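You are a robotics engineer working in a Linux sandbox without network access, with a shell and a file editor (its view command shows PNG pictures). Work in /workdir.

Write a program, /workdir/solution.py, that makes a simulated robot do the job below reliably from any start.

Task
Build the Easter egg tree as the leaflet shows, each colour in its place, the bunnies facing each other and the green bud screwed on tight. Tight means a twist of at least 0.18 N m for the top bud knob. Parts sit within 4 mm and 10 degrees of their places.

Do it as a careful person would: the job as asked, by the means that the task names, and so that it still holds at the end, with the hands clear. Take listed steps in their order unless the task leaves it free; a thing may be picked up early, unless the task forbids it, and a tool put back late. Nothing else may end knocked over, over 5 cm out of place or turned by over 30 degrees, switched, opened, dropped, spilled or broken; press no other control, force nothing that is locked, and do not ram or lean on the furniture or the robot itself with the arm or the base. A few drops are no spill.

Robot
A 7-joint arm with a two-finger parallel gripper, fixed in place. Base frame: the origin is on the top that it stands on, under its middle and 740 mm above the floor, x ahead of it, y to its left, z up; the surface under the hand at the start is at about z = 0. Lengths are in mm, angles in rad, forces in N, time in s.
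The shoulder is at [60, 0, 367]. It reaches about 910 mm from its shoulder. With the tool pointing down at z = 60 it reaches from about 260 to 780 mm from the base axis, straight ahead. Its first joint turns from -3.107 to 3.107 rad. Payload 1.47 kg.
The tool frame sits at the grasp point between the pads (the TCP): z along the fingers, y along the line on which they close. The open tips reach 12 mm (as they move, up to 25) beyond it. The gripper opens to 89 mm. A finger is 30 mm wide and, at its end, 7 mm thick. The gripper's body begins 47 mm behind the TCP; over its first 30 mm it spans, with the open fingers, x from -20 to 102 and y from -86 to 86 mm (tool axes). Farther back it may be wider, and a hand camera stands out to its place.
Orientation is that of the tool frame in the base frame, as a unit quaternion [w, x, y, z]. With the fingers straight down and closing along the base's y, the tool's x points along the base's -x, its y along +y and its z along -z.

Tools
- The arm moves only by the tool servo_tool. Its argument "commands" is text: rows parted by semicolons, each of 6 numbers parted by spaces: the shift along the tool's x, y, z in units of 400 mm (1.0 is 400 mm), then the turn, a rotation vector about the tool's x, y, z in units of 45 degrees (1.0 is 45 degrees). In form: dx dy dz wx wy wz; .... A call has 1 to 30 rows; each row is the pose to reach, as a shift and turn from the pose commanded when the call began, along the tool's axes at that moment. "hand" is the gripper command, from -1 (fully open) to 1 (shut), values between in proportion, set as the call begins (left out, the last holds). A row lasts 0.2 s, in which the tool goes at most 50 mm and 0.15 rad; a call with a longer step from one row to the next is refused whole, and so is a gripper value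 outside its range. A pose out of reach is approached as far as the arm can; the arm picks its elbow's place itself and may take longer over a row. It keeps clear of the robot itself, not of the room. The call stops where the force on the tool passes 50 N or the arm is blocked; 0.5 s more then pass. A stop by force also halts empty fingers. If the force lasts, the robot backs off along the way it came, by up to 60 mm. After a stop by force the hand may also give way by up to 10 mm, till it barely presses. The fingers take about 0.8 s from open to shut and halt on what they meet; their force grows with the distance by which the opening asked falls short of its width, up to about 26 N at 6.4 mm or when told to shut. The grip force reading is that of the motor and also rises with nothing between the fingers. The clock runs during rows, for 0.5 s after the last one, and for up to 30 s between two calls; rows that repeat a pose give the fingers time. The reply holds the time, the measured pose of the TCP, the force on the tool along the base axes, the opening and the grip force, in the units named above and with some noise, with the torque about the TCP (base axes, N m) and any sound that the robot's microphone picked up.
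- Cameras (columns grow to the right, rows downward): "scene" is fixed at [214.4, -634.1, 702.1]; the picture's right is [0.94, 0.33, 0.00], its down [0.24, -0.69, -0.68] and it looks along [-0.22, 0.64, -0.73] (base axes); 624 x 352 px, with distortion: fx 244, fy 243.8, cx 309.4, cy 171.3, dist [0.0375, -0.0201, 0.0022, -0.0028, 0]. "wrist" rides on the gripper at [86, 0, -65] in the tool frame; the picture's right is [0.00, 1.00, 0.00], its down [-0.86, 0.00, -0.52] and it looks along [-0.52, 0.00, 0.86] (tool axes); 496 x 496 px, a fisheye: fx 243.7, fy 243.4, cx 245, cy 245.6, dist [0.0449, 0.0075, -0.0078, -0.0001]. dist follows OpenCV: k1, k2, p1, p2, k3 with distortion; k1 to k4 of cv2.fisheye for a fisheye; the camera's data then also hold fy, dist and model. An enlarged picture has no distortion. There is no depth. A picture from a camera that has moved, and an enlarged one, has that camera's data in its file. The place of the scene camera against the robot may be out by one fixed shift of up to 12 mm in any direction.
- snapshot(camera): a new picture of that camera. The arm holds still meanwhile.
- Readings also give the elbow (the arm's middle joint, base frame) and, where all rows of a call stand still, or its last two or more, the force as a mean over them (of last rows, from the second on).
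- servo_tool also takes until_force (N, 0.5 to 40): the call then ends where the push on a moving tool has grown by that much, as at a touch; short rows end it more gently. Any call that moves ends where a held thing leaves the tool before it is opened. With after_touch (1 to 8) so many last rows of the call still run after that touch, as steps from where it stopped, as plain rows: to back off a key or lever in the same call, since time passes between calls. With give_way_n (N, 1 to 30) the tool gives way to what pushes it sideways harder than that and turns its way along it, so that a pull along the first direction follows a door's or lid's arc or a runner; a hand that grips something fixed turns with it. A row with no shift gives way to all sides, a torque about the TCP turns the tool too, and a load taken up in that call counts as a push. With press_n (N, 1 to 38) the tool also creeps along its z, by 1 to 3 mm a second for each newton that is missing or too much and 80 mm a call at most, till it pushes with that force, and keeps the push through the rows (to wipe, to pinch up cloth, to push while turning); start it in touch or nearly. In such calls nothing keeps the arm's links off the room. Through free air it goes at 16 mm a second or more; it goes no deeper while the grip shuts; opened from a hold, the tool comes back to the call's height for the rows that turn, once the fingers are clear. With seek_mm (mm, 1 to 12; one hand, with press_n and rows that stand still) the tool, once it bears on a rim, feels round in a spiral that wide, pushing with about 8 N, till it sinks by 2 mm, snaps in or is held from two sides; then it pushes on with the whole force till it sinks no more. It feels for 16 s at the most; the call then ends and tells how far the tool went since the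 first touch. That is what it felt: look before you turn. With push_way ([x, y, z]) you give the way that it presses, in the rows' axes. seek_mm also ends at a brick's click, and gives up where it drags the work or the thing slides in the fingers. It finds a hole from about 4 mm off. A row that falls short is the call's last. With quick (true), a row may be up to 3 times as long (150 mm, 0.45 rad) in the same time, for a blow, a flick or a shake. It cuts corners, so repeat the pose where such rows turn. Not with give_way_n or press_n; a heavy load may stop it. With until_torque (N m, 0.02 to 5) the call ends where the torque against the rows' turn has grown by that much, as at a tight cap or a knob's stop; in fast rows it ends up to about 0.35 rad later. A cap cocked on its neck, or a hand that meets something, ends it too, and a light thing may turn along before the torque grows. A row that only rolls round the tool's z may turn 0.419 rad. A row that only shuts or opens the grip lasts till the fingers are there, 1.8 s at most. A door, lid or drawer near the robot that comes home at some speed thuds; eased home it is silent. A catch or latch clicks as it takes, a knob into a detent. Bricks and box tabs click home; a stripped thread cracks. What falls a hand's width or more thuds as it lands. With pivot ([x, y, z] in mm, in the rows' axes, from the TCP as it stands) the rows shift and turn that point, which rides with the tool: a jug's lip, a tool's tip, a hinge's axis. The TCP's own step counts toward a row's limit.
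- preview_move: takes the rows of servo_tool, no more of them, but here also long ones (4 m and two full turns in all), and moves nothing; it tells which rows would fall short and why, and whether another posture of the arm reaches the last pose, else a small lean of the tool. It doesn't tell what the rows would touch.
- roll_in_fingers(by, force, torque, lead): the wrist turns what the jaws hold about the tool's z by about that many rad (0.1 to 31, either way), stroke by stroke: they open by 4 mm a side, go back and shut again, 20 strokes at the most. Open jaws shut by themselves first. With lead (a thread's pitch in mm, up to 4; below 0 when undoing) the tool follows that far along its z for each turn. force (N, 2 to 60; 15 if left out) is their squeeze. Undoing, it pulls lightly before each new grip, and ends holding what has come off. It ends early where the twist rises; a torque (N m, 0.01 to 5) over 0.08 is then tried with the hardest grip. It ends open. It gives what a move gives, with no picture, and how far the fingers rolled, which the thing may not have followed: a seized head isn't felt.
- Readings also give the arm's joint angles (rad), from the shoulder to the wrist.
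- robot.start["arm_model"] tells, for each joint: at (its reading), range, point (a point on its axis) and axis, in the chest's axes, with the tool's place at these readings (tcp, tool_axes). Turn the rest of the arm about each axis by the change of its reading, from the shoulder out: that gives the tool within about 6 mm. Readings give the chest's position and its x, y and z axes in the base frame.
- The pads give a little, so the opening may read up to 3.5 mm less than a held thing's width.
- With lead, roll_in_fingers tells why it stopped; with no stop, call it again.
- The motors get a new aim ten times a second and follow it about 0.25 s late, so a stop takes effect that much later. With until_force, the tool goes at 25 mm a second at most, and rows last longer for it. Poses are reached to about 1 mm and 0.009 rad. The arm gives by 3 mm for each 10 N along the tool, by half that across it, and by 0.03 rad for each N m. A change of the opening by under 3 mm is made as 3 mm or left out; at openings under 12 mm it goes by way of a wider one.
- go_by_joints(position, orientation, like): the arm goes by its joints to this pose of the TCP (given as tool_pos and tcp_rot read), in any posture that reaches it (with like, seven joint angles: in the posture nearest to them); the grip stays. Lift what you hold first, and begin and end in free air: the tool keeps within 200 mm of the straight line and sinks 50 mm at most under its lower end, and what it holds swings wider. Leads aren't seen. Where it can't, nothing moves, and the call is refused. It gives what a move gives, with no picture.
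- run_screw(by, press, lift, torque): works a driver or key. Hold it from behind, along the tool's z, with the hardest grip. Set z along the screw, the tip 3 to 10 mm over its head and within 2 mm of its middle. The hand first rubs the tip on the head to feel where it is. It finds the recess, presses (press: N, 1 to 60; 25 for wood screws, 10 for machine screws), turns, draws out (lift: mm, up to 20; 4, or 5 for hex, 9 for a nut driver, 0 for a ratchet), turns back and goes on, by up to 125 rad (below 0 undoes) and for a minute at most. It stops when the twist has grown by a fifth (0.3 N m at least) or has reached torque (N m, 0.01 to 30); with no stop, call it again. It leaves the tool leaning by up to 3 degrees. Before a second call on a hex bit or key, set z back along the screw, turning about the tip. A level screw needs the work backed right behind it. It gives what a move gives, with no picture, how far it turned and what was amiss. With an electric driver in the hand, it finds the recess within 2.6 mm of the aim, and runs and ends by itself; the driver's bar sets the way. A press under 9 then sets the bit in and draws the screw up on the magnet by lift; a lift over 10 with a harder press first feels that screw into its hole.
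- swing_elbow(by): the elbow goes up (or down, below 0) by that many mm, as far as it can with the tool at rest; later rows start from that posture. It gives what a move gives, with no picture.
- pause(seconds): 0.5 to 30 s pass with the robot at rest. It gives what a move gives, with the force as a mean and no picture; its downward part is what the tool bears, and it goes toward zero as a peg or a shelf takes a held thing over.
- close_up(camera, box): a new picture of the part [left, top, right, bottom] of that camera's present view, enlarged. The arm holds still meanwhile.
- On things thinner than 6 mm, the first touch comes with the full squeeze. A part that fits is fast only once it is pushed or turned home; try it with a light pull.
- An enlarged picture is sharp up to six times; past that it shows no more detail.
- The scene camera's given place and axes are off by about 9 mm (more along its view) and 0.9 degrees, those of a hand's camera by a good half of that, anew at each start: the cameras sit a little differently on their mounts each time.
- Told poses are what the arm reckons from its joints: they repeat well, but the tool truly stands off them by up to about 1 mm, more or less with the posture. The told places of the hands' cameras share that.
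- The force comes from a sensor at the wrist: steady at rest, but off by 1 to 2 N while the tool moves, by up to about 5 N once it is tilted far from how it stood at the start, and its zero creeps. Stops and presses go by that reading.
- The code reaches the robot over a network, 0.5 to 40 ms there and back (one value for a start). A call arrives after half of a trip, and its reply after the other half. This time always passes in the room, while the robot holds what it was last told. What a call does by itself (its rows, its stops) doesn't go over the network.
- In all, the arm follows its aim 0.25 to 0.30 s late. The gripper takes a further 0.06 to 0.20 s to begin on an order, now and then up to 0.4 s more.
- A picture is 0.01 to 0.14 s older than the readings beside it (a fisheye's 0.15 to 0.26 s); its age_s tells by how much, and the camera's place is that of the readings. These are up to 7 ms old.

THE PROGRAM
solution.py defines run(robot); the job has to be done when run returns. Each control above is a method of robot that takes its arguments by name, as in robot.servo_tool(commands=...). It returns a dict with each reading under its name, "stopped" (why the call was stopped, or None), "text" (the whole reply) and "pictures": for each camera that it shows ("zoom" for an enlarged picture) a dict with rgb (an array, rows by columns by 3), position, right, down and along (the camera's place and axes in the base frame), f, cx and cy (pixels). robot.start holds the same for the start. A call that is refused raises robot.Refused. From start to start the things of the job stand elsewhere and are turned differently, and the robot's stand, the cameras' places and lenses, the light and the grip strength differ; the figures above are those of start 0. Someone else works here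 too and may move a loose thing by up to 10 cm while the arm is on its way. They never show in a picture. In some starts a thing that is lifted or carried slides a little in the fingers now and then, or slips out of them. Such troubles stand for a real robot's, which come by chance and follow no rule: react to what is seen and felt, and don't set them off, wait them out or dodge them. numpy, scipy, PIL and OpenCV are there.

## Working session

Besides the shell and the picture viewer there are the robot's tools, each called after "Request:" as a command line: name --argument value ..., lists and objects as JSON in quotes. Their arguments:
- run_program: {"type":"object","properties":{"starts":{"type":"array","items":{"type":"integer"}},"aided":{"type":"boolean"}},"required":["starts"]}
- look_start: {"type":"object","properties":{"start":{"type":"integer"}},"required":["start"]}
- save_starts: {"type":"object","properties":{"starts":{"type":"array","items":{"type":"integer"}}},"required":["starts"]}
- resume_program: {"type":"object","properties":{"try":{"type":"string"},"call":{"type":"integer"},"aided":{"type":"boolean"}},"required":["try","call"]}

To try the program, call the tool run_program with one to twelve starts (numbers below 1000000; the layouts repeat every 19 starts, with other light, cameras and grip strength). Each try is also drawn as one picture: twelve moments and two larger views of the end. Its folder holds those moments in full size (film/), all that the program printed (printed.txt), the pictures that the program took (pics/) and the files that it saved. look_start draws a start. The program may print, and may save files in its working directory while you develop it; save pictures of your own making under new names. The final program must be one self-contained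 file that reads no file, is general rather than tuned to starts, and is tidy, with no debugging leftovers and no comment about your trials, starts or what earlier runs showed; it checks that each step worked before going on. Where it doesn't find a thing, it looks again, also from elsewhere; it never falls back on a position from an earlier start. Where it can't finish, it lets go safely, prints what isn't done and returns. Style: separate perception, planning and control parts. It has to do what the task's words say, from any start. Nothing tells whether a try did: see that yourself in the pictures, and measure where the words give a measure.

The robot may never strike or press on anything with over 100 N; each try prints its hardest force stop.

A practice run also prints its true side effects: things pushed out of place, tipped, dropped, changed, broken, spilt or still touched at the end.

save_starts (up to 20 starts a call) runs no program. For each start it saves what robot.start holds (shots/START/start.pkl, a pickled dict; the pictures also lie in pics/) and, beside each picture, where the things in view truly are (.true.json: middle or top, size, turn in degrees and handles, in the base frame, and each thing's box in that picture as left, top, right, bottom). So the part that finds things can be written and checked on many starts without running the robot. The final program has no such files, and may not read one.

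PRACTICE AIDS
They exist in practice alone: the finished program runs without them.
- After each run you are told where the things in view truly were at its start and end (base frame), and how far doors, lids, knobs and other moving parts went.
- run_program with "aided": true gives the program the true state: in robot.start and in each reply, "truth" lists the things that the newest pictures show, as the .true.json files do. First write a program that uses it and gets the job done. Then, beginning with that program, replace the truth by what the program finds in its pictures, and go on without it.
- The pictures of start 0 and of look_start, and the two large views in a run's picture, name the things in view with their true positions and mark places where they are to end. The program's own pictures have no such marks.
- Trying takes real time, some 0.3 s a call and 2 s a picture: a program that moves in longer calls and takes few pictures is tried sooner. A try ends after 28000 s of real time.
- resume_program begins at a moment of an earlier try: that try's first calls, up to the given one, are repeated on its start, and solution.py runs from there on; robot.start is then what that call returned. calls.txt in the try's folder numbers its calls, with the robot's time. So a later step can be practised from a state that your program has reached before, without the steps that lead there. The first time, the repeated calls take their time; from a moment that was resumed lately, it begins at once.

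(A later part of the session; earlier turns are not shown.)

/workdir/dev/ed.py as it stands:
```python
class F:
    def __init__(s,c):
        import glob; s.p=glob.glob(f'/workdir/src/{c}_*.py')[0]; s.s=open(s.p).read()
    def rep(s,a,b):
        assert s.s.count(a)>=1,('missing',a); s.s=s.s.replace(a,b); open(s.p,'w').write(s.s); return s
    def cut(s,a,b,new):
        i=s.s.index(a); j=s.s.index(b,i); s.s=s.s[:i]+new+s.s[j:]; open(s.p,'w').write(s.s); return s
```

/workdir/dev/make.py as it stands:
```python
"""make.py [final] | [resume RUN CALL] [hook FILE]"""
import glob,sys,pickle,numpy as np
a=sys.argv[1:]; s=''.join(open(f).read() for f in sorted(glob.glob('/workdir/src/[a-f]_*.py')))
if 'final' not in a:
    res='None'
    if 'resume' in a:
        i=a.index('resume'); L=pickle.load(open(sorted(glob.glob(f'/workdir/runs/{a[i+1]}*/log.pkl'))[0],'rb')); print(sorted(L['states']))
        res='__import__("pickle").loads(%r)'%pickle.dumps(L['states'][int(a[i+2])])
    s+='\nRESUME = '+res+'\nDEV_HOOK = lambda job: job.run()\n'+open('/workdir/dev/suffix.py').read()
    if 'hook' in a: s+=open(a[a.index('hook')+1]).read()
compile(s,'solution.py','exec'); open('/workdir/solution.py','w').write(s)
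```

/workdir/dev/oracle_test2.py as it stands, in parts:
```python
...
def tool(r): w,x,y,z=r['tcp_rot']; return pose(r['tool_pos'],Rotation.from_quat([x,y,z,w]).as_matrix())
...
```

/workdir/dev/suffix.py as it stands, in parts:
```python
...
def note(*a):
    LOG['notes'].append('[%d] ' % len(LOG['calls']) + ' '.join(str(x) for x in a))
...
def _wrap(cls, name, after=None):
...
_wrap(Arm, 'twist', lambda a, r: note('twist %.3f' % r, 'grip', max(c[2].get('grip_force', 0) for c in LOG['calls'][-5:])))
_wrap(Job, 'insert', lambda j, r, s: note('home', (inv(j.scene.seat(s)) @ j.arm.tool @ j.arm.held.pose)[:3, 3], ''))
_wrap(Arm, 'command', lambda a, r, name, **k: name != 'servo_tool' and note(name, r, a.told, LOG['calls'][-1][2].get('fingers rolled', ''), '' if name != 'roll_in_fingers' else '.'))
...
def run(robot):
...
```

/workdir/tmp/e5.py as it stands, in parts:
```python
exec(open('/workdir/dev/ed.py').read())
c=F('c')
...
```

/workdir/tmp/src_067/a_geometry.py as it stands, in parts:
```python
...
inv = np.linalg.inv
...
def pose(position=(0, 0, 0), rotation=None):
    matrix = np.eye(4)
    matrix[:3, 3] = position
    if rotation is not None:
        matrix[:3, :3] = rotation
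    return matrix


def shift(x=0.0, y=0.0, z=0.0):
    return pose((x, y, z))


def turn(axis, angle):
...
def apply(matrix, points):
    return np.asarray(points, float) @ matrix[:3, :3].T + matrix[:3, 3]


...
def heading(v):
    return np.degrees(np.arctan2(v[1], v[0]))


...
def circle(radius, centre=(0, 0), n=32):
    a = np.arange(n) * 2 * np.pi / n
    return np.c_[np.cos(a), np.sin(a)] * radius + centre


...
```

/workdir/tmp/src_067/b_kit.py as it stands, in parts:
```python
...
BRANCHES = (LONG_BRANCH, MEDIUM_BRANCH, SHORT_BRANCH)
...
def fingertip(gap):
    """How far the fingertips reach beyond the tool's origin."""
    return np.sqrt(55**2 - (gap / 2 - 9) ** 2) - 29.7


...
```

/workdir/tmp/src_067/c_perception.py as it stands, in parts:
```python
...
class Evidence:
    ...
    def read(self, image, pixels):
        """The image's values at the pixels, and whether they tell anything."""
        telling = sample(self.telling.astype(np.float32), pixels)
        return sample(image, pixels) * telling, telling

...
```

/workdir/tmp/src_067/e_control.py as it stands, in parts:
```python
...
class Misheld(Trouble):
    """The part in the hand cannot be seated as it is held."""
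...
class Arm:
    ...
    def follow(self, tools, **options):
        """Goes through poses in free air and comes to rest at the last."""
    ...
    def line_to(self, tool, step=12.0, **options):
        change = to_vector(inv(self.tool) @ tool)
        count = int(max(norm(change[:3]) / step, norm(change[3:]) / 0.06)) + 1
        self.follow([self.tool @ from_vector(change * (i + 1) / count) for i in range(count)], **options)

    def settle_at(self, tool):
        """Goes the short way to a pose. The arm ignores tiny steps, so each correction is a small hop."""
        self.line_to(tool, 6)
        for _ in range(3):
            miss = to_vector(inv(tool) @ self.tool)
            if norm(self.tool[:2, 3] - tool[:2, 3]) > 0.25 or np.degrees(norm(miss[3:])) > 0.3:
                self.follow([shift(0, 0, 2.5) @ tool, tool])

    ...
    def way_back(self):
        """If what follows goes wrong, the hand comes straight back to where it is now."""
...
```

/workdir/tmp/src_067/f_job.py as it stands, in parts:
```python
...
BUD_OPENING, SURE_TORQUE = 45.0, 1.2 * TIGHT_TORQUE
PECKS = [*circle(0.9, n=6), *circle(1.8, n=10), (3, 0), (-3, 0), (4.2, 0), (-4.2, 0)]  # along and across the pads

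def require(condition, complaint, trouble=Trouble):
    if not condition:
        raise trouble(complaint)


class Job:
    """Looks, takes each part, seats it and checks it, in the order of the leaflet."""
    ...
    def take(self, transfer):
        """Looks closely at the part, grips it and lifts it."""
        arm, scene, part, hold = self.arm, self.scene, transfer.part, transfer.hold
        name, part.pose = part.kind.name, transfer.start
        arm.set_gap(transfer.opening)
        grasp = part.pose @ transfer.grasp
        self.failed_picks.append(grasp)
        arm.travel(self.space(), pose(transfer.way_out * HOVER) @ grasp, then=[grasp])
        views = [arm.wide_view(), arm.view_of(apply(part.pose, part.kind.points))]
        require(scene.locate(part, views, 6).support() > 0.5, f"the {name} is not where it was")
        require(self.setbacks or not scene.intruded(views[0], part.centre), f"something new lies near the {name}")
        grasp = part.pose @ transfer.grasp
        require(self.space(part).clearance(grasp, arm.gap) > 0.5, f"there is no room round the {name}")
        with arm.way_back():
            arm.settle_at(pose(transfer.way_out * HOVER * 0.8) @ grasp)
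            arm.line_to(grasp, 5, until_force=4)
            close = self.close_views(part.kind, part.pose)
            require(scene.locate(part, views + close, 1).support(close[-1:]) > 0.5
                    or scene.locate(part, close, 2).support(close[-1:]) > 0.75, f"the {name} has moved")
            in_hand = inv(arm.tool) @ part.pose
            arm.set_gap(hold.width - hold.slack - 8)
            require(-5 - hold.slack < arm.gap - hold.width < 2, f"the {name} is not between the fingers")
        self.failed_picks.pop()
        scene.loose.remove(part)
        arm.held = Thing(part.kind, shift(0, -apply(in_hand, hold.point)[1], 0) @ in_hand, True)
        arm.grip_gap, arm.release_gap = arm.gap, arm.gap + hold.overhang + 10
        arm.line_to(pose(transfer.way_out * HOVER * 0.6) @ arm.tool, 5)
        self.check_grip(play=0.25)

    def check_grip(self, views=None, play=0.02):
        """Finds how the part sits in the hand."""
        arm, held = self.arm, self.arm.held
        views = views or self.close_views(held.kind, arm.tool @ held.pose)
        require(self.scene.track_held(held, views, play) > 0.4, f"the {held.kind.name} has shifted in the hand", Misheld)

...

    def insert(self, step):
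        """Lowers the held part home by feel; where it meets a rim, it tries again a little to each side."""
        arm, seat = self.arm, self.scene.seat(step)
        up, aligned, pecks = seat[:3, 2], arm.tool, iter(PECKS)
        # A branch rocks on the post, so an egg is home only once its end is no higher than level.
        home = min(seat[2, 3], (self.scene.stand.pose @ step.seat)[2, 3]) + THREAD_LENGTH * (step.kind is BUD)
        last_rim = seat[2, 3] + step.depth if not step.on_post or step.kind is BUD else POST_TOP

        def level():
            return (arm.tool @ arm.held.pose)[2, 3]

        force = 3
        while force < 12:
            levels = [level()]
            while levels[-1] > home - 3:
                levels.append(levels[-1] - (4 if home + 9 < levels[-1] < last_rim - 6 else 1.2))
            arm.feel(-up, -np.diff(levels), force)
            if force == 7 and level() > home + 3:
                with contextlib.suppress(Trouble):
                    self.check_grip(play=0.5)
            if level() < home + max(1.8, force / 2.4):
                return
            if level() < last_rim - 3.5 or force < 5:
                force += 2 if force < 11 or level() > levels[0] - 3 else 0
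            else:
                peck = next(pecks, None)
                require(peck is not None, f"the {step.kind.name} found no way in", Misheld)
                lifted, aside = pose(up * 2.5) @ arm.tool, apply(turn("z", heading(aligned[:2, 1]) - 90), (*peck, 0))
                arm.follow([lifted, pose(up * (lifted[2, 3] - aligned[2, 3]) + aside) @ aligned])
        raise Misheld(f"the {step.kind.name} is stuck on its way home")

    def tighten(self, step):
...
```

View /workdir/tmp/a.png

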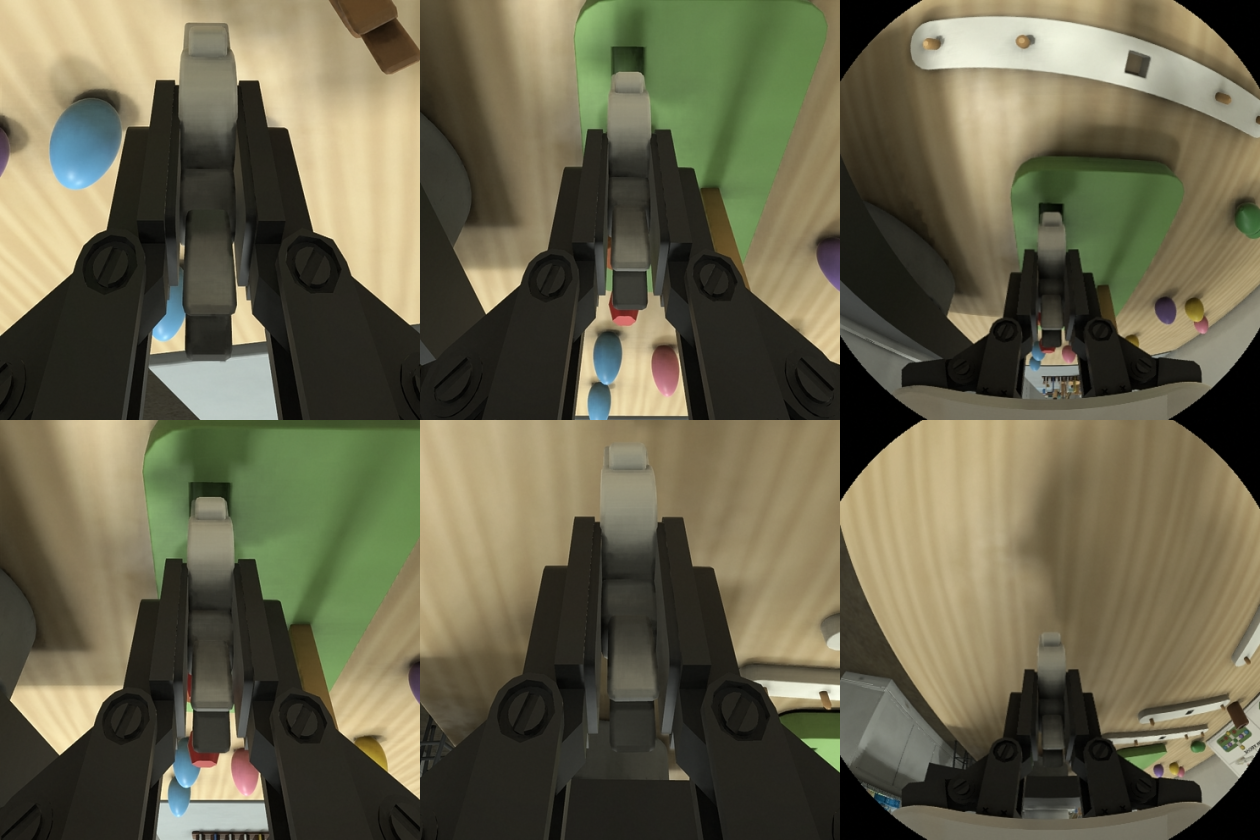

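```bash
cd /workdir && python3 - <<'EOF'
exec(open('/workdir/dev/ed.py').read())
f=F('f')
f.rep('''    def insert(self, step):
        """Lowers the held part home by feel; where it meets a rim, it tries again a little to each side."""
        arm, seat = self.arm, self.scene.seat(step)
        up, aligned, pecks = seat[:3, 2], arm.tool, iter(PECKS)
''','''    def insert(self, step, pecks):
        """Lowers the held part by feel, trying at each of the pecks where it meets a rim; returns whether it found a way in."""
        arm, seat = self.arm, self.scene.seat(step)
        up, aligned, pecks = seat[:3, 2], arm.tool, list(pecks)
''').rep('''            if level() < home + max(1.8, force / 2.4):
                return
''','''            if level() < home + max(1.8, force / 2.4):
                return True
''').rep('''            else:
                peck = next(pecks, None)
                require(peck is not None, f"the {step.kind.name} found no way in", Misheld)
                lifted, aside = pose(up * 2.5) @ arm.tool, apply(turn("z", heading(aligned[:2, 1]) - 90), (*peck, 0))
                arm.follow([lifted, pose(up * (lifted[2, 3] - aligned[2, 3]) + aside) @ aligned])
''','''            elif pecks:
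                lifted, aside = pose(up * 2.5) @ arm.tool, apply(turn("z", heading(aligned[:2, 1]) - 90), (*pecks.pop(0), 0))
                arm.follow([lifted, pose(up * (lifted[2, 3] - aligned[2, 3]) + aside) @ aligned])
            else:
                arm.line_to(pose(up * 6) @ aligned, 5)
                return False
''').rep('''        with arm.way_back():
            self.line_up(step, symmetry)
            with arm.way_back():
                self.insert(step)
''','''        with arm.way_back():
            for count in (3, len(PECKS)):  # the part may slide after the last look, so it is soon looked at again
                self.line_up(step, symmetry)
                with arm.way_back():
                    if self.insert(step, PECKS[:count]):
                        break
                self.check_grip(play=0.5)
            else:
                raise Misheld(f"the {step.kind.name} found no way in")
''').rep('''PECKS = [*circle(0.9, n=6), *circle(1.8, n=10), (3, 0), (-3, 0), (4.2, 0), (-4.2, 0)]  # along and across the pads''',
'''PECKS = [*circle(0.9, n=3), *-circle(0.9, n=3), *circle(1.8, n=10), (3, 0), (-3, 0), (4.2, 0), (-4.2, 0)]  # x: along the pads''')
s=open('dev/suffix.py').read()
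s=s.replace("_wrap(Job, 'insert', lambda j, r, s: note('home', (inv(j.scene.seat(s)) @ j.arm.tool @ j.arm.held.pose)[:3, 3], ''))","_wrap(Job, 'insert', lambda j, r, s, p: note('home' if r else 'NO WAY IN', s.kind.name, (inv(j.scene.seat(s)) @ j.arm.tool @ j.arm.held.pose)[:3, 3], '' if r else '!'))")
open('dev/suffix.py','w').write(s)
EOF
cat > tmp/hook_slide.py <<'EOF'

def DEV_HOOK(job):
    line_up, seen, rng = Job.line_up, set(), np.random.default_rng(int(job.arm.joints[0] * 1e3) % 1000)
    def slid(j, step, symmetry):
        line_up(j, step, symmetry)
        if step in seen or step.kind in BRANCHES: return
        seen.add(step); arm, held = j.arm, j.arm.held
        level = pose((0, 0, fingertip(arm.gap) - 12), arm.tool[:3, :3].T) @ turn("z", heading(arm.tool[:3, 1]) - 90)
        angle, drop = rng.choice([-1, 1]) * rng.uniform(3, 7), rng.uniform(0.5, 2.5)
        where = arm.tool @ held.pose; true = held.pose
        held.pose = level @ turn("y", angle) @ shift(0, 0, drop) @ inv(level) @ held.pose
        note('FAKE SLIDE', step.kind.name, round(angle, 1), round(drop, 1), '!')
        arm.line_to(shift(0, 0, 4) @ where @ inv(held.pose), 5); arm.settle_at(shift(0, 0, 2) @ where @ inv(held.pose))
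    Job.line_up = slid
    job.run()
EOF
python3 dev/make.py hook tmp/hook_slide.py && awk 'length>128{print FILENAME": "FNR": "length}' src/*.py
```

```text
(no output)
```

Request:
run_program --starts '[150,162]' --aided false

```text
start 150: the program ran to its end; ended at 1914 s after 1305 calls; force stops 0; side effects: none; picture: runs/069_start150/film.png
truly, at the start (base frame, mm): tree stand middle [229.0, 123.0, 97.0], turned -90.0 degrees; short trunk sleeve middle [270.0, 530.0, 11.0], turned 71.0 degrees; long branch middle [319.0, 331.0, 12.0], turned 4.0 degrees; painted egg middle [444.0, -176.0, 21.0], turned 103.0 degrees; painted egg middle [503.0, -15.0, 21.0], turned 87.0 degrees; painted egg middle [223.0, -94.0, 21.0], turned -104.0 degrees; painted egg middle [338.0, -231.0, 21.0], turned 50.0 degrees; long trunk sleeve middle [326.0, 507.0, 25.0], turned 30.0 degrees; medium branch middle [227.0, 602.0, 12.0], turned -163.0 degrees; painted egg middle [447.0, -15.0, 21.0], turned 170.0 degrees; painted egg middle [306.0, -161.0, 21.0], turned 12.0 degrees; long trunk sleeve middle [427.0, 412.0, 25.0], turned -24.0 degrees; short branch middle [300.0, 413.0, 12.0], turned -13.0 degrees; painted egg middle [416.0, -297.0, 21.0], turned -140.0 degrees; painted egg middle [157.0, -374.0, 21.0], turned 25.0 degrees; wooden bunny middle [352.0, -1.0, 38.0], turned -65.0 degrees
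truly, at the end (base frame, mm): tree stand middle [273.0, 124.0, 97.0], turned -78.0 degrees; short trunk sleeve middle [293.0, 128.0, 34.0], turned -142.0 degrees; long branch middle [293.0, 128.0, 56.0], turned 102.0 degrees; painted egg middle [280.0, 186.0, 78.0], turned -140.0 degrees; painted egg middle [305.0, 70.0, 78.0], turned 41.0 degrees; painted egg middle [316.0, 22.0, 78.0], turned -152.0 degrees; painted egg middle [270.0, 233.0, 78.0], turned 149.0 degrees; long trunk sleeve middle [293.0, 128.0, 82.0], turned -3.0 degrees; medium branch middle [293.0, 128.0, 118.0], turned -168.0 degrees; painted egg middle [225.0, 114.0, 140.0], turned -178.0 degrees; painted egg middle [361.0, 142.0, 140.0], turned 24.0 degrees; long trunk sleeve middle [293.0, 128.0, 144.0], turned -68.0 degrees; short branch middle [293.0, 128.0, 180.0], turned 101.0 degrees; painted egg middle [282.0, 182.0, 201.0], turned -1.0 degrees; painted egg middle [303.0, 73.0, 201.0], turned 24.0 degrees; wooden bunny middle [221.0, 206.0, 53.0], turned -78.0 degrees
Setback: the tulip is not where it was.
The tree is built and the bud is tight.
1303 calls 338 pics 1110s (robot 898s)

start 162: the program ran to its end; ended at 1868 s after 1334 calls; force stops 0; side effects: none; picture: runs/069_start162/film.png
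truly, at the start (base frame, mm): tree stand middle [241.0, -106.0, 97.0], turned -89.0 degrees; short trunk sleeve middle [126.0, 325.0, 11.0], turned -20.0 degrees; long branch middle [314.0, 80.0, 12.0], turned 171.0 degrees; painted egg middle [561.0, -301.0, 21.0], turned -107.0 degrees; painted egg middle [602.0, -204.0, 21.0], turned -43.0 degrees; painted egg middle [420.0, -527.0, 21.0], turned 59.0 degrees; painted egg middle [191.0, -575.0, 21.0], turned 17.0 degrees; long trunk sleeve middle [81.0, 393.0, 25.0], turned 131.0 degrees; medium branch middle [347.0, 203.0, 12.0], turned 35.0 degrees; painted egg middle [192.0, -491.0, 21.0], turned -93.0 degrees; painted egg middle [383.0, -113.0, 21.0], turned 148.0 degrees; long trunk sleeve middle [386.0, 398.0, 25.0], turned 162.0 degrees; short branch middle [258.0, 335.0, 12.0], turned -13.0 degrees; painted egg middle [326.0, -356.0, 21.0], turned -156.0 degrees; painted egg middle [82.0, -373.0, 21.0], turned 140.0 degrees; wooden bunny middle [368.0, -279.0, 38.0], turned -72.0 degrees
truly, at the end (base frame, mm): tree stand middle [244.0, -195.0, 97.0], turned -101.0 degrees; short trunk sleeve middle [264.0, -198.0, 34.0], turned -35.0 degrees; long branch middle [263.0, -198.0, 56.0], turned 79.0 degrees; painted egg middle [275.0, -140.0, 78.0], turned -147.0 degrees; painted egg middle [252.0, -257.0, 78.0], turned -25.0 degrees; painted egg middle [242.0, -304.0, 78.0], turned 47.0 degrees; painted egg middle [284.0, -92.0, 78.0], turned 156.0 degrees; long trunk sleeve middle [264.0, -199.0, 144.0], turned 16.0 degrees; medium branch middle [263.0, -199.0, 118.0], turned -11.0 degrees; painted egg middle [195.0, -185.0, 140.0], turned -164.0 degrees; painted egg middle [332.0, -213.0, 139.0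], turned 152.0 degrees; long trunk sleeve middle [263.0, -198.0, 82.0], turned -103.0 degrees; short branch middle [264.0, -199.0, 180.0], turned -102.0 degrees; painted egg middle [276.0, -144.0, 201.0], turned -62.0 degrees; painted egg middle [253.0, -254.0, 201.0], turned 143.0 degrees; wooden bunny middle [227.0, -99.0, 53.0], turned -101.0 degrees
Setback: the tulip is not where it was.
Setback: there is no free route.
The tree is built and the bud is tight.
1334 calls 369 pics 1187s (robot 948s)
```

```bash
cd /workdir && dev/n 069 | grep -v "roll_in\|LOOKED\|PUT DOWN" | cut -c1-110 | sed 's/FAKE SLIDE/FS/' | awk '/FS/{fs=$0; next} {if(fs!=""){print fs; fs=""}; print}' | head -120
```

```text
== 069_start150
[99] MOVE STAND [44.  0.] 12.0 !
[117] SLID white bunny 1.7 mm 0.4 deg s0.85
[121] SLID white bunny 5.8 mm 1.5 deg s0.86
[174] FS tulip 5.3 0.7 !
[182] feel 7 True [230.9 163.   52.4] [0.2, 0.4, 0.4] !
[196]  #95 locate tulip [-4.1 -9.3 -0.5  0.  -0.  -0. ] s0.03 !
[196] TROUBLE in take the tulip is not where it was
[292] FS tulip 4.6 0.6 !
[303] NO WAY IN tulip [-1.  -1.6 19.2] !
[304] SLID tulip 1.0 mm 10.5 deg s0.84
[348] SLID white bunny 4.0 mm 1.7 deg s0.86
[356] FS white bunny 3.1 1.8 !
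[401] TROUBLE in command a move was refused: it found no way there; nothing moved
[419] FS brown bunny -6.7 2.1 !
[433] NO WAY IN brown bunny [-0.9  1.4 20.2] !
[434] SLID brown bunny 1.0 mm 4.6 deg s0.86
[450] feel 7 True [258.9  24.4  62.2] [0.5, 0.7, -0.9] !
[458] plan short sleeve  c14.3 hold (0, 0, 15) [ 70 566  27 -70  63] [ 27 270  49 121  63] !
[482] CUT 12 of 14 [ 0.3  0.7 -0.3  1.9 -2.5 -1.6  0.1] !
[487] TROUBLE in command a move was refused: it found no way there; nothing moved
[505] FS short sleeve -3.1 2.1 !
[515] feel 7 True [301.7 122.6  49.7] [1.0, 2.8, -2.5] !
[516] feel 9 True [301.8 122.5  49.5] [1.2, 2.4, -1.8] !
[546] SLID long branch 2.9 mm 1.7 deg s0.65
[638] FS pink egg 6.6 1.4 !
[649] feel 7 True [308.3  66.5  86.5] [1.4, -1.1, 0.6] !
[772] FS long sleeve 6.9 1.8 !
[786] NO WAY IN long sleeve [ -2.    0.2 149.1] !
[787] SLID long sleeve 2.3 mm 5.0 deg s0.88
[841] feel 7 True [331.  136.6 131.6] [-0.2, 0.5, 0.7] !
[958] FS long sleeve 4.5 2.3 !
[966] feel 7 True [294.3 128.1 160.4] [-0.2, 0.2, -0.3] !
[1067] FS bud 5.9 1.8 !
[1081] NO WAY IN bud [-0.  -0.2 26.4] !
[1082] SLID bud 1.5 mm 1.5 deg s0.83
[1132] twist 0.197 grip 21.1
[1152] twist 0.217 grip 21.0
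[1170] twist 0.244 grip 21.2
[1210] FS purple egg 6.2 1.9 !
[1220] feel 7 True [282.  184.3 209. ] [-0.3, 0.8, 0.2] !
[1260] FS purple egg -4.0 2.0 !
[1265] feel 7 True [304.2  71.5 210.7] [0.5, 0.5, -0.2] !
[1266] SLID purple egg 1.4 mm 0.1 deg s0.96
== 069_start162
[101] MOVE STAND [ -0. -90.] -12.0 !
[159] FS tulip -6.1 1.8 !
[173] NO WAY IN tulip [-0.5  0.1 19.6] !
[174] SLID tulip 2.1 mm 6.6 deg s0.85
[205]  #103 locate tulip [-7.1 -7.   0.4  0.  -0.  -0. ] s0.14 !
[205] TROUBLE in take the tulip is not where it was
[297] FS tulip 5.2 2.1 !
[302] feel 7 True [ 200.1 -235.5   53.4] [-0.5, -2.1, 0.5] !
[303] SLID tulip 2.0 mm 4.1 deg s0.88
[342] FS white bunny 3.4 1.9 !
[353] NO WAY IN white bunny [ 1.1 -0.5 19.9] !
[354] SLID white bunny 1.7 mm 4.9 deg s0.81
[406] FS brown bunny -4.6 0.7 !
[417] NO WAY IN brown bunny [-0.5  0.3 19. ] !
[418] SLID brown bunny 1.2 mm 4.7 deg s0.79
[446] plan short sleeve  c15.2 hold (0, 0, 15) [ 78 341  27 148  63] [ -43  291   49 -133   63] !
[460]  #236 locate short sleeve [ 0.1  0.   0.3 -0.  -0.   0. ] s0.62 !
[477] TROUBLE in build there is no free route
[544] plan short sleeve  c12.4 hold (0, 0, 15) [-94 489  27 -86  63] [ -42  285   49 -104   63] !
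[571] FS short sleeve 3.5 0.5 !
[580] feel 7 True [ 271.1 -193.1   51.3] [-0.7, 0.4, 1.5] !
[612] SLID long branch 0.0 mm 0.0 deg s0.65
[615] SLID long branch 0.0 mm 0.0 deg s0.59
[703] FS pink egg 3.2 2.3 !
[709] feel 7 True [ 250.4 -262.6   85.5] [-1.1, -1.8, 2.3] !
[745] FS blue egg 3.2 2.3 !
[753] feel 7 False [283.9 -91.9  78.8] [1.1, 5.8, 3.9] !
[834] FS long sleeve 6.5 1.1 !
[848] NO WAY IN long sleeve [  0.9  -0.9 149.2] !
[849] SLID long sleeve 1.9 mm 5.3 deg s0.89
[1034] FS long sleeve -3.6 1.0 !
[1039] feel 7 True [ 265.3 -199.9  161.1] [-0.7, 1.4, 1.4] !
[1141] FS bud -3.1 2.2 !
[1193] twist 0.336 grip 28.2
[1232] FS purple egg -3.2 1.8 !
[1240] feel 7 True [ 277.7 -141.9  212.6] [-0.5, 0.6, 1.2] !
[1241] SLID purple egg 1.6 mm 0.4 deg s0.98
[1280] FS purple egg -6.8 0.5 !
[1289] feel 7 True [ 252.6 -254.1  213.3] [-0.9, 0.8, 0.6] !
```

```bash
cd /workdir && for f in runs/0[56]*/notes.txt; do t=$(grep " twist 0\| twist -" $f | awk '{printf "%s@%s ", $3,$5}'); [ -n "$t" ] && echo "$(echo $f | cut -d/ -f2 | sed 's/_start/:/') $t"; done | sort -t@ -k2 -n | head -24; grep -A12 "\[109[0-9]\]" runs/069_start150/notes.txt | grep -v " #" | head -12; grep "roll_in\|twist" runs/069_start150/notes.txt
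```

```text
057:116 0.287@21.1 0.330@21.1 
062:119 0.237@21.1 0.250@21.3 0.227@21.5 
069:150 0.197@21.1 0.217@21.0 0.244@21.2 
054:102 0.280@21.2 0.284@21.2 0.293@21.2 
055:109 0.260@21.2 0.277@20.8 0.280@21.3 
065:139 0.230@22.2 0.253@21.9 0.303@22.2 
054:99 0.270@22.3 0.300@22.3 
057:105 0.314@22.4 
066:146 0.253@23.1 0.284@22.8 0.310@23.2 
055:106 0.303@23.5 
050:17 0.244@24.4 0.208@24.6 0.260@24.4 
052:6 0.276@24.4 
061:117 0.234@24.9 0.267@25.3 0.267@25.2 
055:110 0.317@25.0 
052:16 0.000@25.2 -0.008@25.3 0.002@26.0 
053:16 0.191@25.2 0.212@25.4 0.218@25.2 
061:118 0.267@25.5 0.287@25.4 0.307@25.3 
066:144 0.270@25.6 0.247@25.3 0.283@25.2 
053:0 0.220@26.4 0.205@26.3 0.214@26.0 
060:112 0.391@27.1 
050:12 0.276@27.2 
065:138 0.377@27.4 
053:4 0.378@27.9 
055:108 0.272@27.9 0.283@28.2 0.293@28.5 
[1093] feel 3 True [292.6 130.8 223.8] [-0.5, 0.2, -0.2] 
[1094] feel 5 True [292.9 129.4 219.9] [1.2, -2.9, -0.7] 
[1094] home bud [1.  0.2 8. ] 
[1098] roll_in_fingers None [292.9 127.9 216.8] 20.001 .
[1106] roll_in_fingers the twist at the wrist rose to the torque asked for [292.6 128.1 212.2] 17.523 .
[1113] roll_in_fingers None [293.7 127.9 216.7] 1.501 .
[1132] twist 0.197 grip 21.1
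[1133] roll_in_fingers None [293.3 127.9 216.4] 1.501 .
[1152] twist 0.217 grip 21.0
[1153] roll_in_fingers None [293.4 127.9 217.2] 1.501 .
[1170] twist 0.244 grip 21.2
[1174] BUILT bud 
[1098] roll_in_fingers None [292.9 127.9 216.8] 20.001 .
[1106] roll_in_fingers the twist at the wrist rose to the torque asked for [292.6 128.1 212.2] 17.523 .
[1113] roll_in_fingers None [293.7 127.9 216.7] 1.501 .
[1132] twist 0.197 grip 21.1
[1133] roll_in_fingers None [293.3 127.9 216.4] 1.501 .
[1152] twist 0.217 grip 21.0
[1153] roll_in_fingers None [293.4 127.9 217.2] 1.501 .
[1170] twist 0.244 grip 21.2
```

```bash
cd /workdir && python3 dev/make.py final && rm -rf tmp/src_070 && cp -r src tmp/src_070 && cp solution.py tmp/final_070.py; sed -n '/def insert/,/def tighten/p;/def seat(self, step, transfer)/,/# ---- The whole/p' solution.py
```

```text
    def insert(self, step, pecks):
        """Lowers the held part by feel, trying at each of the pecks where it meets a rim; returns whether it found a way in."""
        arm, seat = self.arm, self.scene.seat(step)
        up, aligned, pecks = seat[:3, 2], arm.tool, list(pecks)
        # A branch rocks on the post, so an egg is home only once its end is no higher than level.
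        home = min(seat[2, 3], (self.scene.stand.pose @ step.seat)[2, 3]) + THREAD_LENGTH * (step.kind is BUD)
        last_rim = seat[2, 3] + step.depth if not step.on_post or step.kind is BUD else POST_TOP

        def level():
            return (arm.tool @ arm.held.pose)[2, 3]

        force = 3
        while force < 12:
            levels = [level()]
            while levels[-1] > home - 3:
                levels.append(levels[-1] - (4 if home + 9 < levels[-1] < last_rim - 6 else 1.2))
            arm.feel(-up, -np.diff(levels), force)
            if force == 7 and level() > home + 3:
                with contextlib.suppress(Trouble):
                    self.check_grip(play=0.5)
            if level() < home + max(1.8, force / 2.4):
                return True
            if level() < last_rim - 3.5 or force < 5:
                force += 2 if force < 11 or level() > levels[0] - 3 else 0
            elif pecks:
                lifted, aside = pose(up * 2.5) @ arm.tool, apply(turn("z", heading(aligned[:2, 1]) - 90), (*pecks.pop(0), 0))
                arm.follow([lifted, pose(up * (lifted[2, 3] - aligned[2, 3]) + aside) @ aligned])
            else:
                arm.line_to(pose(up * 6) @ aligned, 5)
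                return False
        raise Misheld(f"the {step.kind.name} is stuck on its way home")

    def tighten(self, step):
    def seat(self, step, transfer):
        """Lines the held part up with its place, lowers it by feel, lets go of it and looks at it."""
        arm, scene = self.arm, self.scene
        symmetry, self.in_transit = inv(scene.seat(step)) @ transfer.goal, step
        if not step.on_post:
            self.look_ahead(transfer.goal)
        self.carry(transfer.goal, step.depth + 30)
        with arm.way_back():
            for count in (3, len(PECKS)):  # the part may slide after the last look, so it is soon looked at again
                self.line_up(step, symmetry)
                with arm.way_back():
                    if self.insert(step, PECKS[:count]):
                        break
                self.check_grip(play=0.5)
            else:
                raise Misheld(f"the {step.kind.name} found no way in")
        scene.built[step], self.in_transit = Thing(step.kind, scene.seat(step)), None
        if step.kind is BUD:
            self.bud_grasp, self.bud_twist = shift(0, 0, THREAD_LENGTH) @ symmetry @ transfer.grasp, None
            self.tighten(step)
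        self.let_go(step.depth + 30 if step.on_post else 45)
        views = [arm.wide_view(), arm.view_of(apply(scene.seat(step), step.kind.points))]
        if step.support:
            scene.track_branch(step.support, views)
        require(scene.sits(step, views) is not False, f"the {step.kind.name} does not sit at its place")

    # ---- The whole ------------------------------------------------------------------------------
```

Request:
run_program --starts '[155,156,157,158,159,160]' --aided false

```text
start 155: the program ran to its end; ended at 1604 s after 1061 calls; force stops 0; side effects: none; picture: runs/070_start155/film.png
truly, at the start (base frame, mm): tree stand middle [249.0, 32.0, 97.0], turned -78.0 degrees; short trunk sleeve middle [321.0, 229.0, 11.0], turned 100.0 degrees; long branch middle [432.0, 109.0, 12.0], turned 83.0 degrees; painted egg middle [401.0, -152.0, 21.0], turned -104.0 degrees; painted egg middle [332.0, -451.0, 21.0], turned 93.0 degrees; painted egg middle [299.0, -166.0, 21.0], turned 178.0 degrees; painted egg middle [288.0, -376.0, 21.0], turned -58.0 degrees; long trunk sleeve middle [289.0, 352.0, 25.0], turned -103.0 degrees; medium branch middle [110.0, 385.0, 12.0], turned -17.0 degrees; painted egg middle [221.0, -376.0, 21.0], turned -24.0 degrees; painted egg middle [156.0, -260.0, 21.0], turned -32.0 degrees; long trunk sleeve middle [121.0, 290.0, 25.0], turned -20.0 degrees; short branch middle [291.0, 291.0, 12.0], turned 3.0 degrees; painted egg middle [238.0, -465.0, 21.0], turned 150.0 degrees; painted egg middle [457.0, -140.0, 21.0], turned -77.0 degrees; wooden bunny middle [399.0, -79.0, 38.0], turned -107.0 degrees
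truly, at the end (base frame, mm): tree stand middle [296.0, 32.0, 97.0], turned -90.0 degrees; short trunk sleeve middle [317.0, 31.0, 34.0], turned 49.0 degrees; long branch middle [317.0, 32.0, 56.0], turned -89.0 degrees; painted egg middle [317.0, -27.0, 78.0], turned -178.0 degrees; painted egg middle [316.0, 92.0, 78.0], turned -116.0 degrees; painted egg middle [318.0, -76.0, 78.0], turned 162.0 degrees; painted egg middle [315.0, 140.0, 78.0], turned 93.0 degrees; long trunk sleeve middle [317.0, 31.0, 82.0], turned 47.0 degrees; medium branch middle [316.0, 32.0, 118.0], turned -180.0 degrees; painted egg middle [247.0, 32.0, 140.0], turned 66.0 degrees; painted egg middle [387.0, 32.0, 140.0], turned 1.0 degrees; long trunk sleeve middle [317.0, 33.0, 144.0], turned -58.0 degrees; short branch middle [316.0, 32.0, 180.0], turned 90.0 degrees; painted egg middle [317.0, 87.0, 201.0], turned -60.0 degrees; painted egg middle [317.0, -24.0, 201.0], turned -138.0 degrees; wooden bunny middle [262.0, 122.0, 53.0], turned -90.0 degrees
Setback: the bud is not where it was.
The tree is built and the bud is tight.

start 156: the program ran to its end; ended at 1551 s after 995 calls; force stops 0; side effects: none; picture: runs/070_start156/film.png
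truly, at the start (base frame, mm): tree stand middle [214.0, -162.0, 97.0], turned -135.0 degrees; short trunk sleeve middle [601.0, 132.0, 11.0], turned -36.0 degrees; long branch middle [390.0, -33.0, 12.0], turned 125.0 degrees; painted egg middle [11.0, -438.0, 21.0], turned 70.0 degrees; painted egg middle [332.0, -464.0, 21.0], turned -55.0 degrees; painted egg middle [358.0, -222.0, 21.0], turned 33.0 degrees; painted egg middle [207.0, -408.0, 21.0], turned -72.0 degrees; long trunk sleeve middle [554.0, -63.0, 25.0], turned 156.0 degrees; medium branch middle [446.0, 47.0, 12.0], turned -42.0 degrees; painted egg middle [-116.0, -329.0, 21.0], turned 11.0 degrees; painted egg middle [60.0, -151.0, 21.0], turned -13.0 degrees; long trunk sleeve middle [428.0, -193.0, 25.0], turned -56.0 degrees; short branch middle [497.0, 156.0, 12.0], turned 19.0 degrees; painted egg middle [262.0, -362.0, 21.0], turned 129.0 degrees; painted egg middle [145.0, -523.0, 21.0], turned 0.0 degrees; wooden bunny middle [122.0, -323.0, 38.0], turned -151.0 degrees
truly, at the end (base frame, mm): tree stand middle [214.0, -163.0, 97.0], turned -135.0 degrees; short trunk sleeve middle [228.0, -177.0, 34.0], turned -126.0 degrees; long branch middle [229.0, -177.0, 56.0], turned 45.0 degrees; painted egg middle [271.0, -135.0, 78.0], turned -169.0 degrees; painted egg middle [186.0, -219.0, 78.0], turned -86.0 degrees; painted egg middle [152.0, -253.0, 78.0], turned -104.0 degrees; painted egg middle [305.0, -101.0, 78.0], turned 17.0 degrees; long trunk sleeve middle [228.0, -177.0, 82.0], turned -40.0 degrees; medium branch middle [229.0, -176.0, 118.0], turned -45.0 degrees; painted egg middle [277.0, -226.0, 140.0], turned 86.0 degrees; painted egg middle [180.0, -127.0, 140.0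], turned 15.0 degrees; long trunk sleeve middle [228.0, -177.0, 144.0], turned -160.0 degrees; short branch middle [228.0, -177.0, 180.0], turned -136.0 degrees; painted egg middle [268.0, -138.0, 201.0], turned -126.0 degrees; painted egg middle [189.0, -216.0, 201.0], turned -61.0 degrees; wooden bunny middle [255.0, -75.0, 53.0], turned -135.0 degrees
The tree is built and the bud is tight.

start 157: the program ran to its end; ended at 1748 s after 1191 calls; force stops 0; side effects: none; picture: runs/070_start157/film.png
truly, at the start (base frame, mm): tree stand middle [281.0, 113.0, 97.0], turned -96.0 degrees; short trunk sleeve middle [45.0, 449.0, 11.0], turned -121.0 degrees; long branch middle [429.0, 286.0, 12.0], turned 93.0 degrees; painted egg middle [446.0, -30.0, 21.0], turned 77.0 degrees; painted egg middle [379.0, -213.0, 21.0], turned -159.0 degrees; painted egg middle [181.0, -208.0, 21.0], turned -162.0 degrees; painted egg middle [571.0, -15.0, 21.0], turned -22.0 degrees; long trunk sleeve middle [37.0, 232.0, 25.0], turned -177.0 degrees; medium branch middle [299.0, 400.0, 12.0], turned -4.0 degrees; painted egg middle [354.0, -296.0, 21.0], turned -69.0 degrees; painted egg middle [336.0, -131.0, 21.0], turned 88.0 degrees; long trunk sleeve middle [417.0, 480.0, 25.0], turned -29.0 degrees; short branch middle [258.0, 329.0, 12.0], turned -13.0 degrees; painted egg middle [227.0, -77.0, 21.0], turned 129.0 degrees; painted egg middle [514.0, -217.0, 21.0], turned -19.0 degrees; wooden bunny middle [383.0, -5.0, 38.0], turned -102.0 degrees
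truly, at the end (base frame, mm): tree stand middle [281.0, 113.0, 97.0], turned -96.0 degrees; short trunk sleeve middle [301.0, 110.0, 34.0], turned -157.0 degrees; long branch middle [301.0, 111.0, 56.0], turned 84.0 degrees; painted egg middle [307.0, 170.0, 78.0], turned 161.0 degrees; painted egg middle [294.0, 52.0, 78.0], turned 120.0 degrees; painted egg middle [289.0, 3.0, 78.0], turned 174.0 degrees; painted egg middle [313.0, 218.0, 78.0], turned 121.0 degrees; long trunk sleeve middle [301.0, 111.0, 144.0], turned 177.0 degrees; medium branch middle [301.0, 111.0, 118.0], turned -6.0 degrees; painted egg middle [232.0, 119.0, 139.0], turned -120.0 degrees; painted egg middle [370.0, 103.0, 139.0], turned 86.0 degrees; long trunk sleeve middle [301.0, 110.0, 82.0], turned -65.0 degrees; short branch middle [301.0, 111.0, 180.0], turned 84.0 degrees; painted egg middle [295.0, 55.0, 201.0], turned 78.0 degrees; painted egg middle [308.0, 166.0, 201.0], turned 80.0 degrees; wooden bunny middle [257.0, 207.0, 53.0], turned -95.0 degrees
Setback: the tulip has shifted in the hand.
Setback: the tulip sits too badly in the hand.
The tree is built and the bud is tight.

start 158: the program ran to its end; ended at 1463 s after 972 calls; force stops 0; side effects: none; picture: runs/070_start158/film.png
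truly, at the start (base frame, mm): tree stand middle [288.0, 30.0, 97.0], turned -102.0 degrees; short trunk sleeve middle [384.0, 519.0, 11.0], turned 168.0 degrees; long branch middle [280.0, 218.0, 12.0], turned -2.0 degrees; painted egg middle [347.0, -218.0, 21.0], turned -162.0 degrees; painted egg middle [507.0, -322.0, 21.0], turned -30.0 degrees; painted egg middle [162.0, -117.0, 21.0], turned -98.0 degrees; painted egg middle [543.0, -12.0, 21.0], turned -115.0 degrees; long trunk sleeve middle [397.0, 308.0, 25.0], turned -28.0 degrees; medium branch middle [216.0, 286.0, 12.0], turned -175.0 degrees; painted egg middle [280.0, -376.0, 21.0], turned 92.0 degrees; painted egg middle [200.0, -384.0, 21.0], turned 68.0 degrees; long trunk sleeve middle [338.0, 369.0, 25.0], turned -81.0 degrees; short branch middle [199.0, 400.0, 12.0], turned 12.0 degrees; painted egg middle [67.0, -177.0, 21.0], turned -68.0 degrees; painted egg middle [196.0, -526.0, 21.0], turned 34.0 degrees; wooden bunny middle [407.0, -203.0, 38.0], turned -109.0 degrees
truly, at the end (base frame, mm): tree stand middle [288.0, 30.0, 97.0], turned -102.0 degrees; short trunk sleeve middle [308.0, 26.0, 34.0], turned -52.0 degrees; long branch middle [308.0, 26.0, 56.0], turned 77.0 degrees; painted egg middle [322.0, 84.0, 78.0], turned -39.0 degrees; painted egg middle [295.0, -32.0, 78.0], turned -103.0 degrees; painted egg middle [284.0, -80.0, 78.0], turned -156.0 degrees; painted egg middle [332.0, 131.0, 78.0], turned 52.0 degrees; long trunk sleeve middle [308.0, 25.0, 144.0], turned -101.0 degrees; medium branch middle [308.0, 26.0, 118.0], turned 167.0 degrees; painted egg middle [240.0, 41.0, 139.0], turned 167.0 degrees; painted egg middle [376.0, 10.0, 139.0], turned 129.0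 degrees; long trunk sleeve middle [309.0, 26.0, 82.0], turned -139.0 degrees; short branch middle [308.0, 26.0, 180.0], turned 77.0 degrees; painted egg middle [296.0, -28.0, 201.0], turned -81.0 degrees; painted egg middle [321.0, 80.0, 201.0], turned -175.0 degrees; wooden bunny middle [275.0, 126.0, 53.0], turned -102.0 degrees
The tree is built and the bud is tight.

start 159: the program ran to its end; ended at 1473 s after 1000 calls; force stops 0; side effects: none; picture: runs/070_start159/film.png
truly, at the start (base frame, mm): tree stand middle [343.0, 124.0, 97.0], turned -87.0 degrees; short trunk sleeve middle [288.0, 563.0, 11.0], turned -84.0 degrees; long branch middle [310.0, 338.0, 12.0], turned 175.0 degrees; painted egg middle [316.0, -268.0, 21.0], turned 131.0 degrees; painted egg middle [323.0, -83.0, 21.0], turned 64.0 degrees; painted egg middle [375.0, -349.0, 21.0], turned -152.0 degrees; long trunk sleeve middle [52.0, 421.0, 25.0], turned -140.0 degrees; medium branch middle [217.0, 424.0, 12.0], turned -161.0 degrees; painted egg middle [392.0, -281.0, 21.0], turned -148.0 degrees; painted egg middle [487.0, -55.0, 21.0], turned 149.0 degrees; long trunk sleeve middle [440.0, 454.0, 25.0], turned -153.0 degrees; short branch middle [173.0, 593.0, 12.0], turned 2.0 degrees; painted egg middle [153.0, 52.0, 21.0], turned 74.0 degrees; painted egg middle [201.0, -185.0, 21.0], turned -22.0 degrees; wooden bunny middle [382.0, -54.0, 38.0], turned -101.0 degrees; potted wooden tulip middle [473.0, -154.0, 31.0], turned -68.0 degrees
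truly, at the end (base frame, mm): tree stand middle [344.0, 124.0, 97.0], turned -87.0 degrees; short trunk sleeve middle [364.0, 125.0, 34.0], turned -80.0 degrees; long branch middle [364.0, 125.0, 56.0], turned -87.0 degrees; painted egg middle [367.0, 66.0, 78.0], turned 18.0 degrees; painted egg middle [361.0, 185.0, 78.0], turned -91.0 degrees; painted egg middle [369.0, 17.0, 78.0], turned 3.0 degrees; painted egg middle [358.0, 233.0, 78.0], turned 1.0 degrees; long trunk sleeve middle [364.0, 125.0, 144.0], turned 94.0 degrees; medium branch middle [363.0, 125.0, 118.0], turned -177.0 degrees; painted egg middle [294.0, 122.0, 139.0], turned -117.0 degrees; painted egg middle [433.0, 128.0, 139.0], turned 167.0 degrees; long trunk sleeve middle [364.0, 125.0, 82.0], turned -179.0 degrees; short branch middle [364.0, 125.0, 180.0], turned 92.0 degrees; painted egg middle [366.0, 70.0, 201.0], turned 1.0 degrees; painted egg middle [362.0, 181.0, 201.0], turned 146.0 degrees; wooden bunny middle [305.0, 213.0, 53.0], turned -86.0 degrees
The tree is built and the bud is tight.

start 160: the program crashed; ended at 1437 s after 1115 calls; force stops 0; side effects: none; picture: runs/070_start160/film.png
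truly, at the start (base frame, mm): tree stand middle [257.0, 323.0, 97.0], turned -90.0 degrees; short trunk sleeve middle [131.0, 621.0, 11.0], turned 82.0 degrees; long branch middle [247.0, 549.0, 12.0], turned -2.0 degrees; painted egg middle [338.0, -39.0, 21.0], turned -2.0 degrees; painted egg middle [349.0, -181.0, 21.0], turned 81.0 degrees; painted egg middle [283.0, -31.0, 21.0], turned 151.0 degrees; painted egg middle [299.0, 48.0, 21.0], turned 27.0 degrees; long trunk sleeve middle [352.0, 628.0, 25.0], turned -77.0 degrees; medium branch middle [142.0, 767.0, 12.0], turned -89.0 degrees; painted egg middle [191.0, 126.0, 21.0], turned -137.0 degrees; painted egg middle [399.0, 256.0, 21.0], turned -59.0 degrees; long trunk sleeve middle [448.0, 584.0, 25.0], turned -17.0 degrees; short branch middle [380.0, 377.0, 12.0], turned -90.0 degrees; painted egg middle [457.0, 44.0, 21.0], turned -152.0 degrees; painted egg middle [222.0, -70.0, 21.0], turned 38.0 degrees; wooden bunny middle [405.0, 82.0, 38.0], turned -86.0 degrees
truly, at the end (base frame, mm): tree stand middle [257.0, 323.0, 97.0], turned -90.0 degrees; long branch middle [278.0, 323.0, 56.0], turned 90.0 degrees; painted egg middle [278.0, 264.0, 77.0], turned -103.0 degrees; painted egg middle [277.0, 383.0, 77.0], turned -160.0 degrees; painted egg middle [278.0, 215.0, 77.0], turned 119.0 degrees; painted egg middle [278.0, 431.0, 77.0], turned 117.0 degrees; long trunk sleeve middle [277.0, 323.0, 82.0], turned -136.0 degrees; medium branch middle [277.0, 323.0, 118.0], turned 180.0 degrees; painted egg middle [347.0, 323.0, 139.0], turned -167.0 degrees; painted egg middle [208.0, 324.0, 139.0], turned 106.0 degrees; long trunk sleeve middle [448.0, 584.0, 25.0], turned -17.0 degrees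; short branch middle [60.0, 400.0, 12.0], turned 30.0 degrees; painted egg middle [457.0, 44.0, 21.0], turned -152.0 degrees; painted egg middle [222.0, -70.0, 21.0], turned 38.0 degrees; wooden bunny middle [223.0, 415.0, 53.0], turned -91.0 degrees; potted wooden tulip middle [223.0, 280.0, 46.0], turned -115.0 degrees
Setback: the long branch is not where it was.
Setback: a move was stopped: stopped in row 13: the force on the tool changed by as much as was asked; the commanded pose now lies on the row's line, as far along as the tool got.
Setback: no long sleeve can be brought to its place.
Setback: no long sleeve can be brought to its place.
Setback: no long sleeve can be brought to its place.
Traceback (most recent call last):
  File "solution.py", line 2630, in run
    Job(robot).run()
    ~~~~~~~~~~~~~~^^
  File "solution.py", line 2618, in run
    self.work()
    ~~~~~~~~~^^
  File "solution.py", line 2582, in work
    self.look_round()
    ~~~~~~~~~~~~~~~^^
  File "solution.py", line 2237, in look_round
    require(scene.find_fixtures(views), "the stand or the leaflet is not to be seen")
            ~~~~~~~~~~~~~~~~~~~^^^^^^^
  File "solution.py", line 977, in find_fixtures
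    self.leaflet = find_large(evidence, LEAFLET) or self.leaflet
                   ~~~~~~~~~~^^^^^^^^^^^^^^^^^^^
  File "solution.py", line 873, in find_large
    return Thing(kind, matches(evidence, kind, (*best.pose[:2, 3], 0), 20, 3)[0].pose)
                       ~~~~~~~~~~~~~~~~~~~~~~~~~~~~~~~~~~~~~~~~~~~~~~~~~~~~~~^^^
IndexError: list index out of range
```

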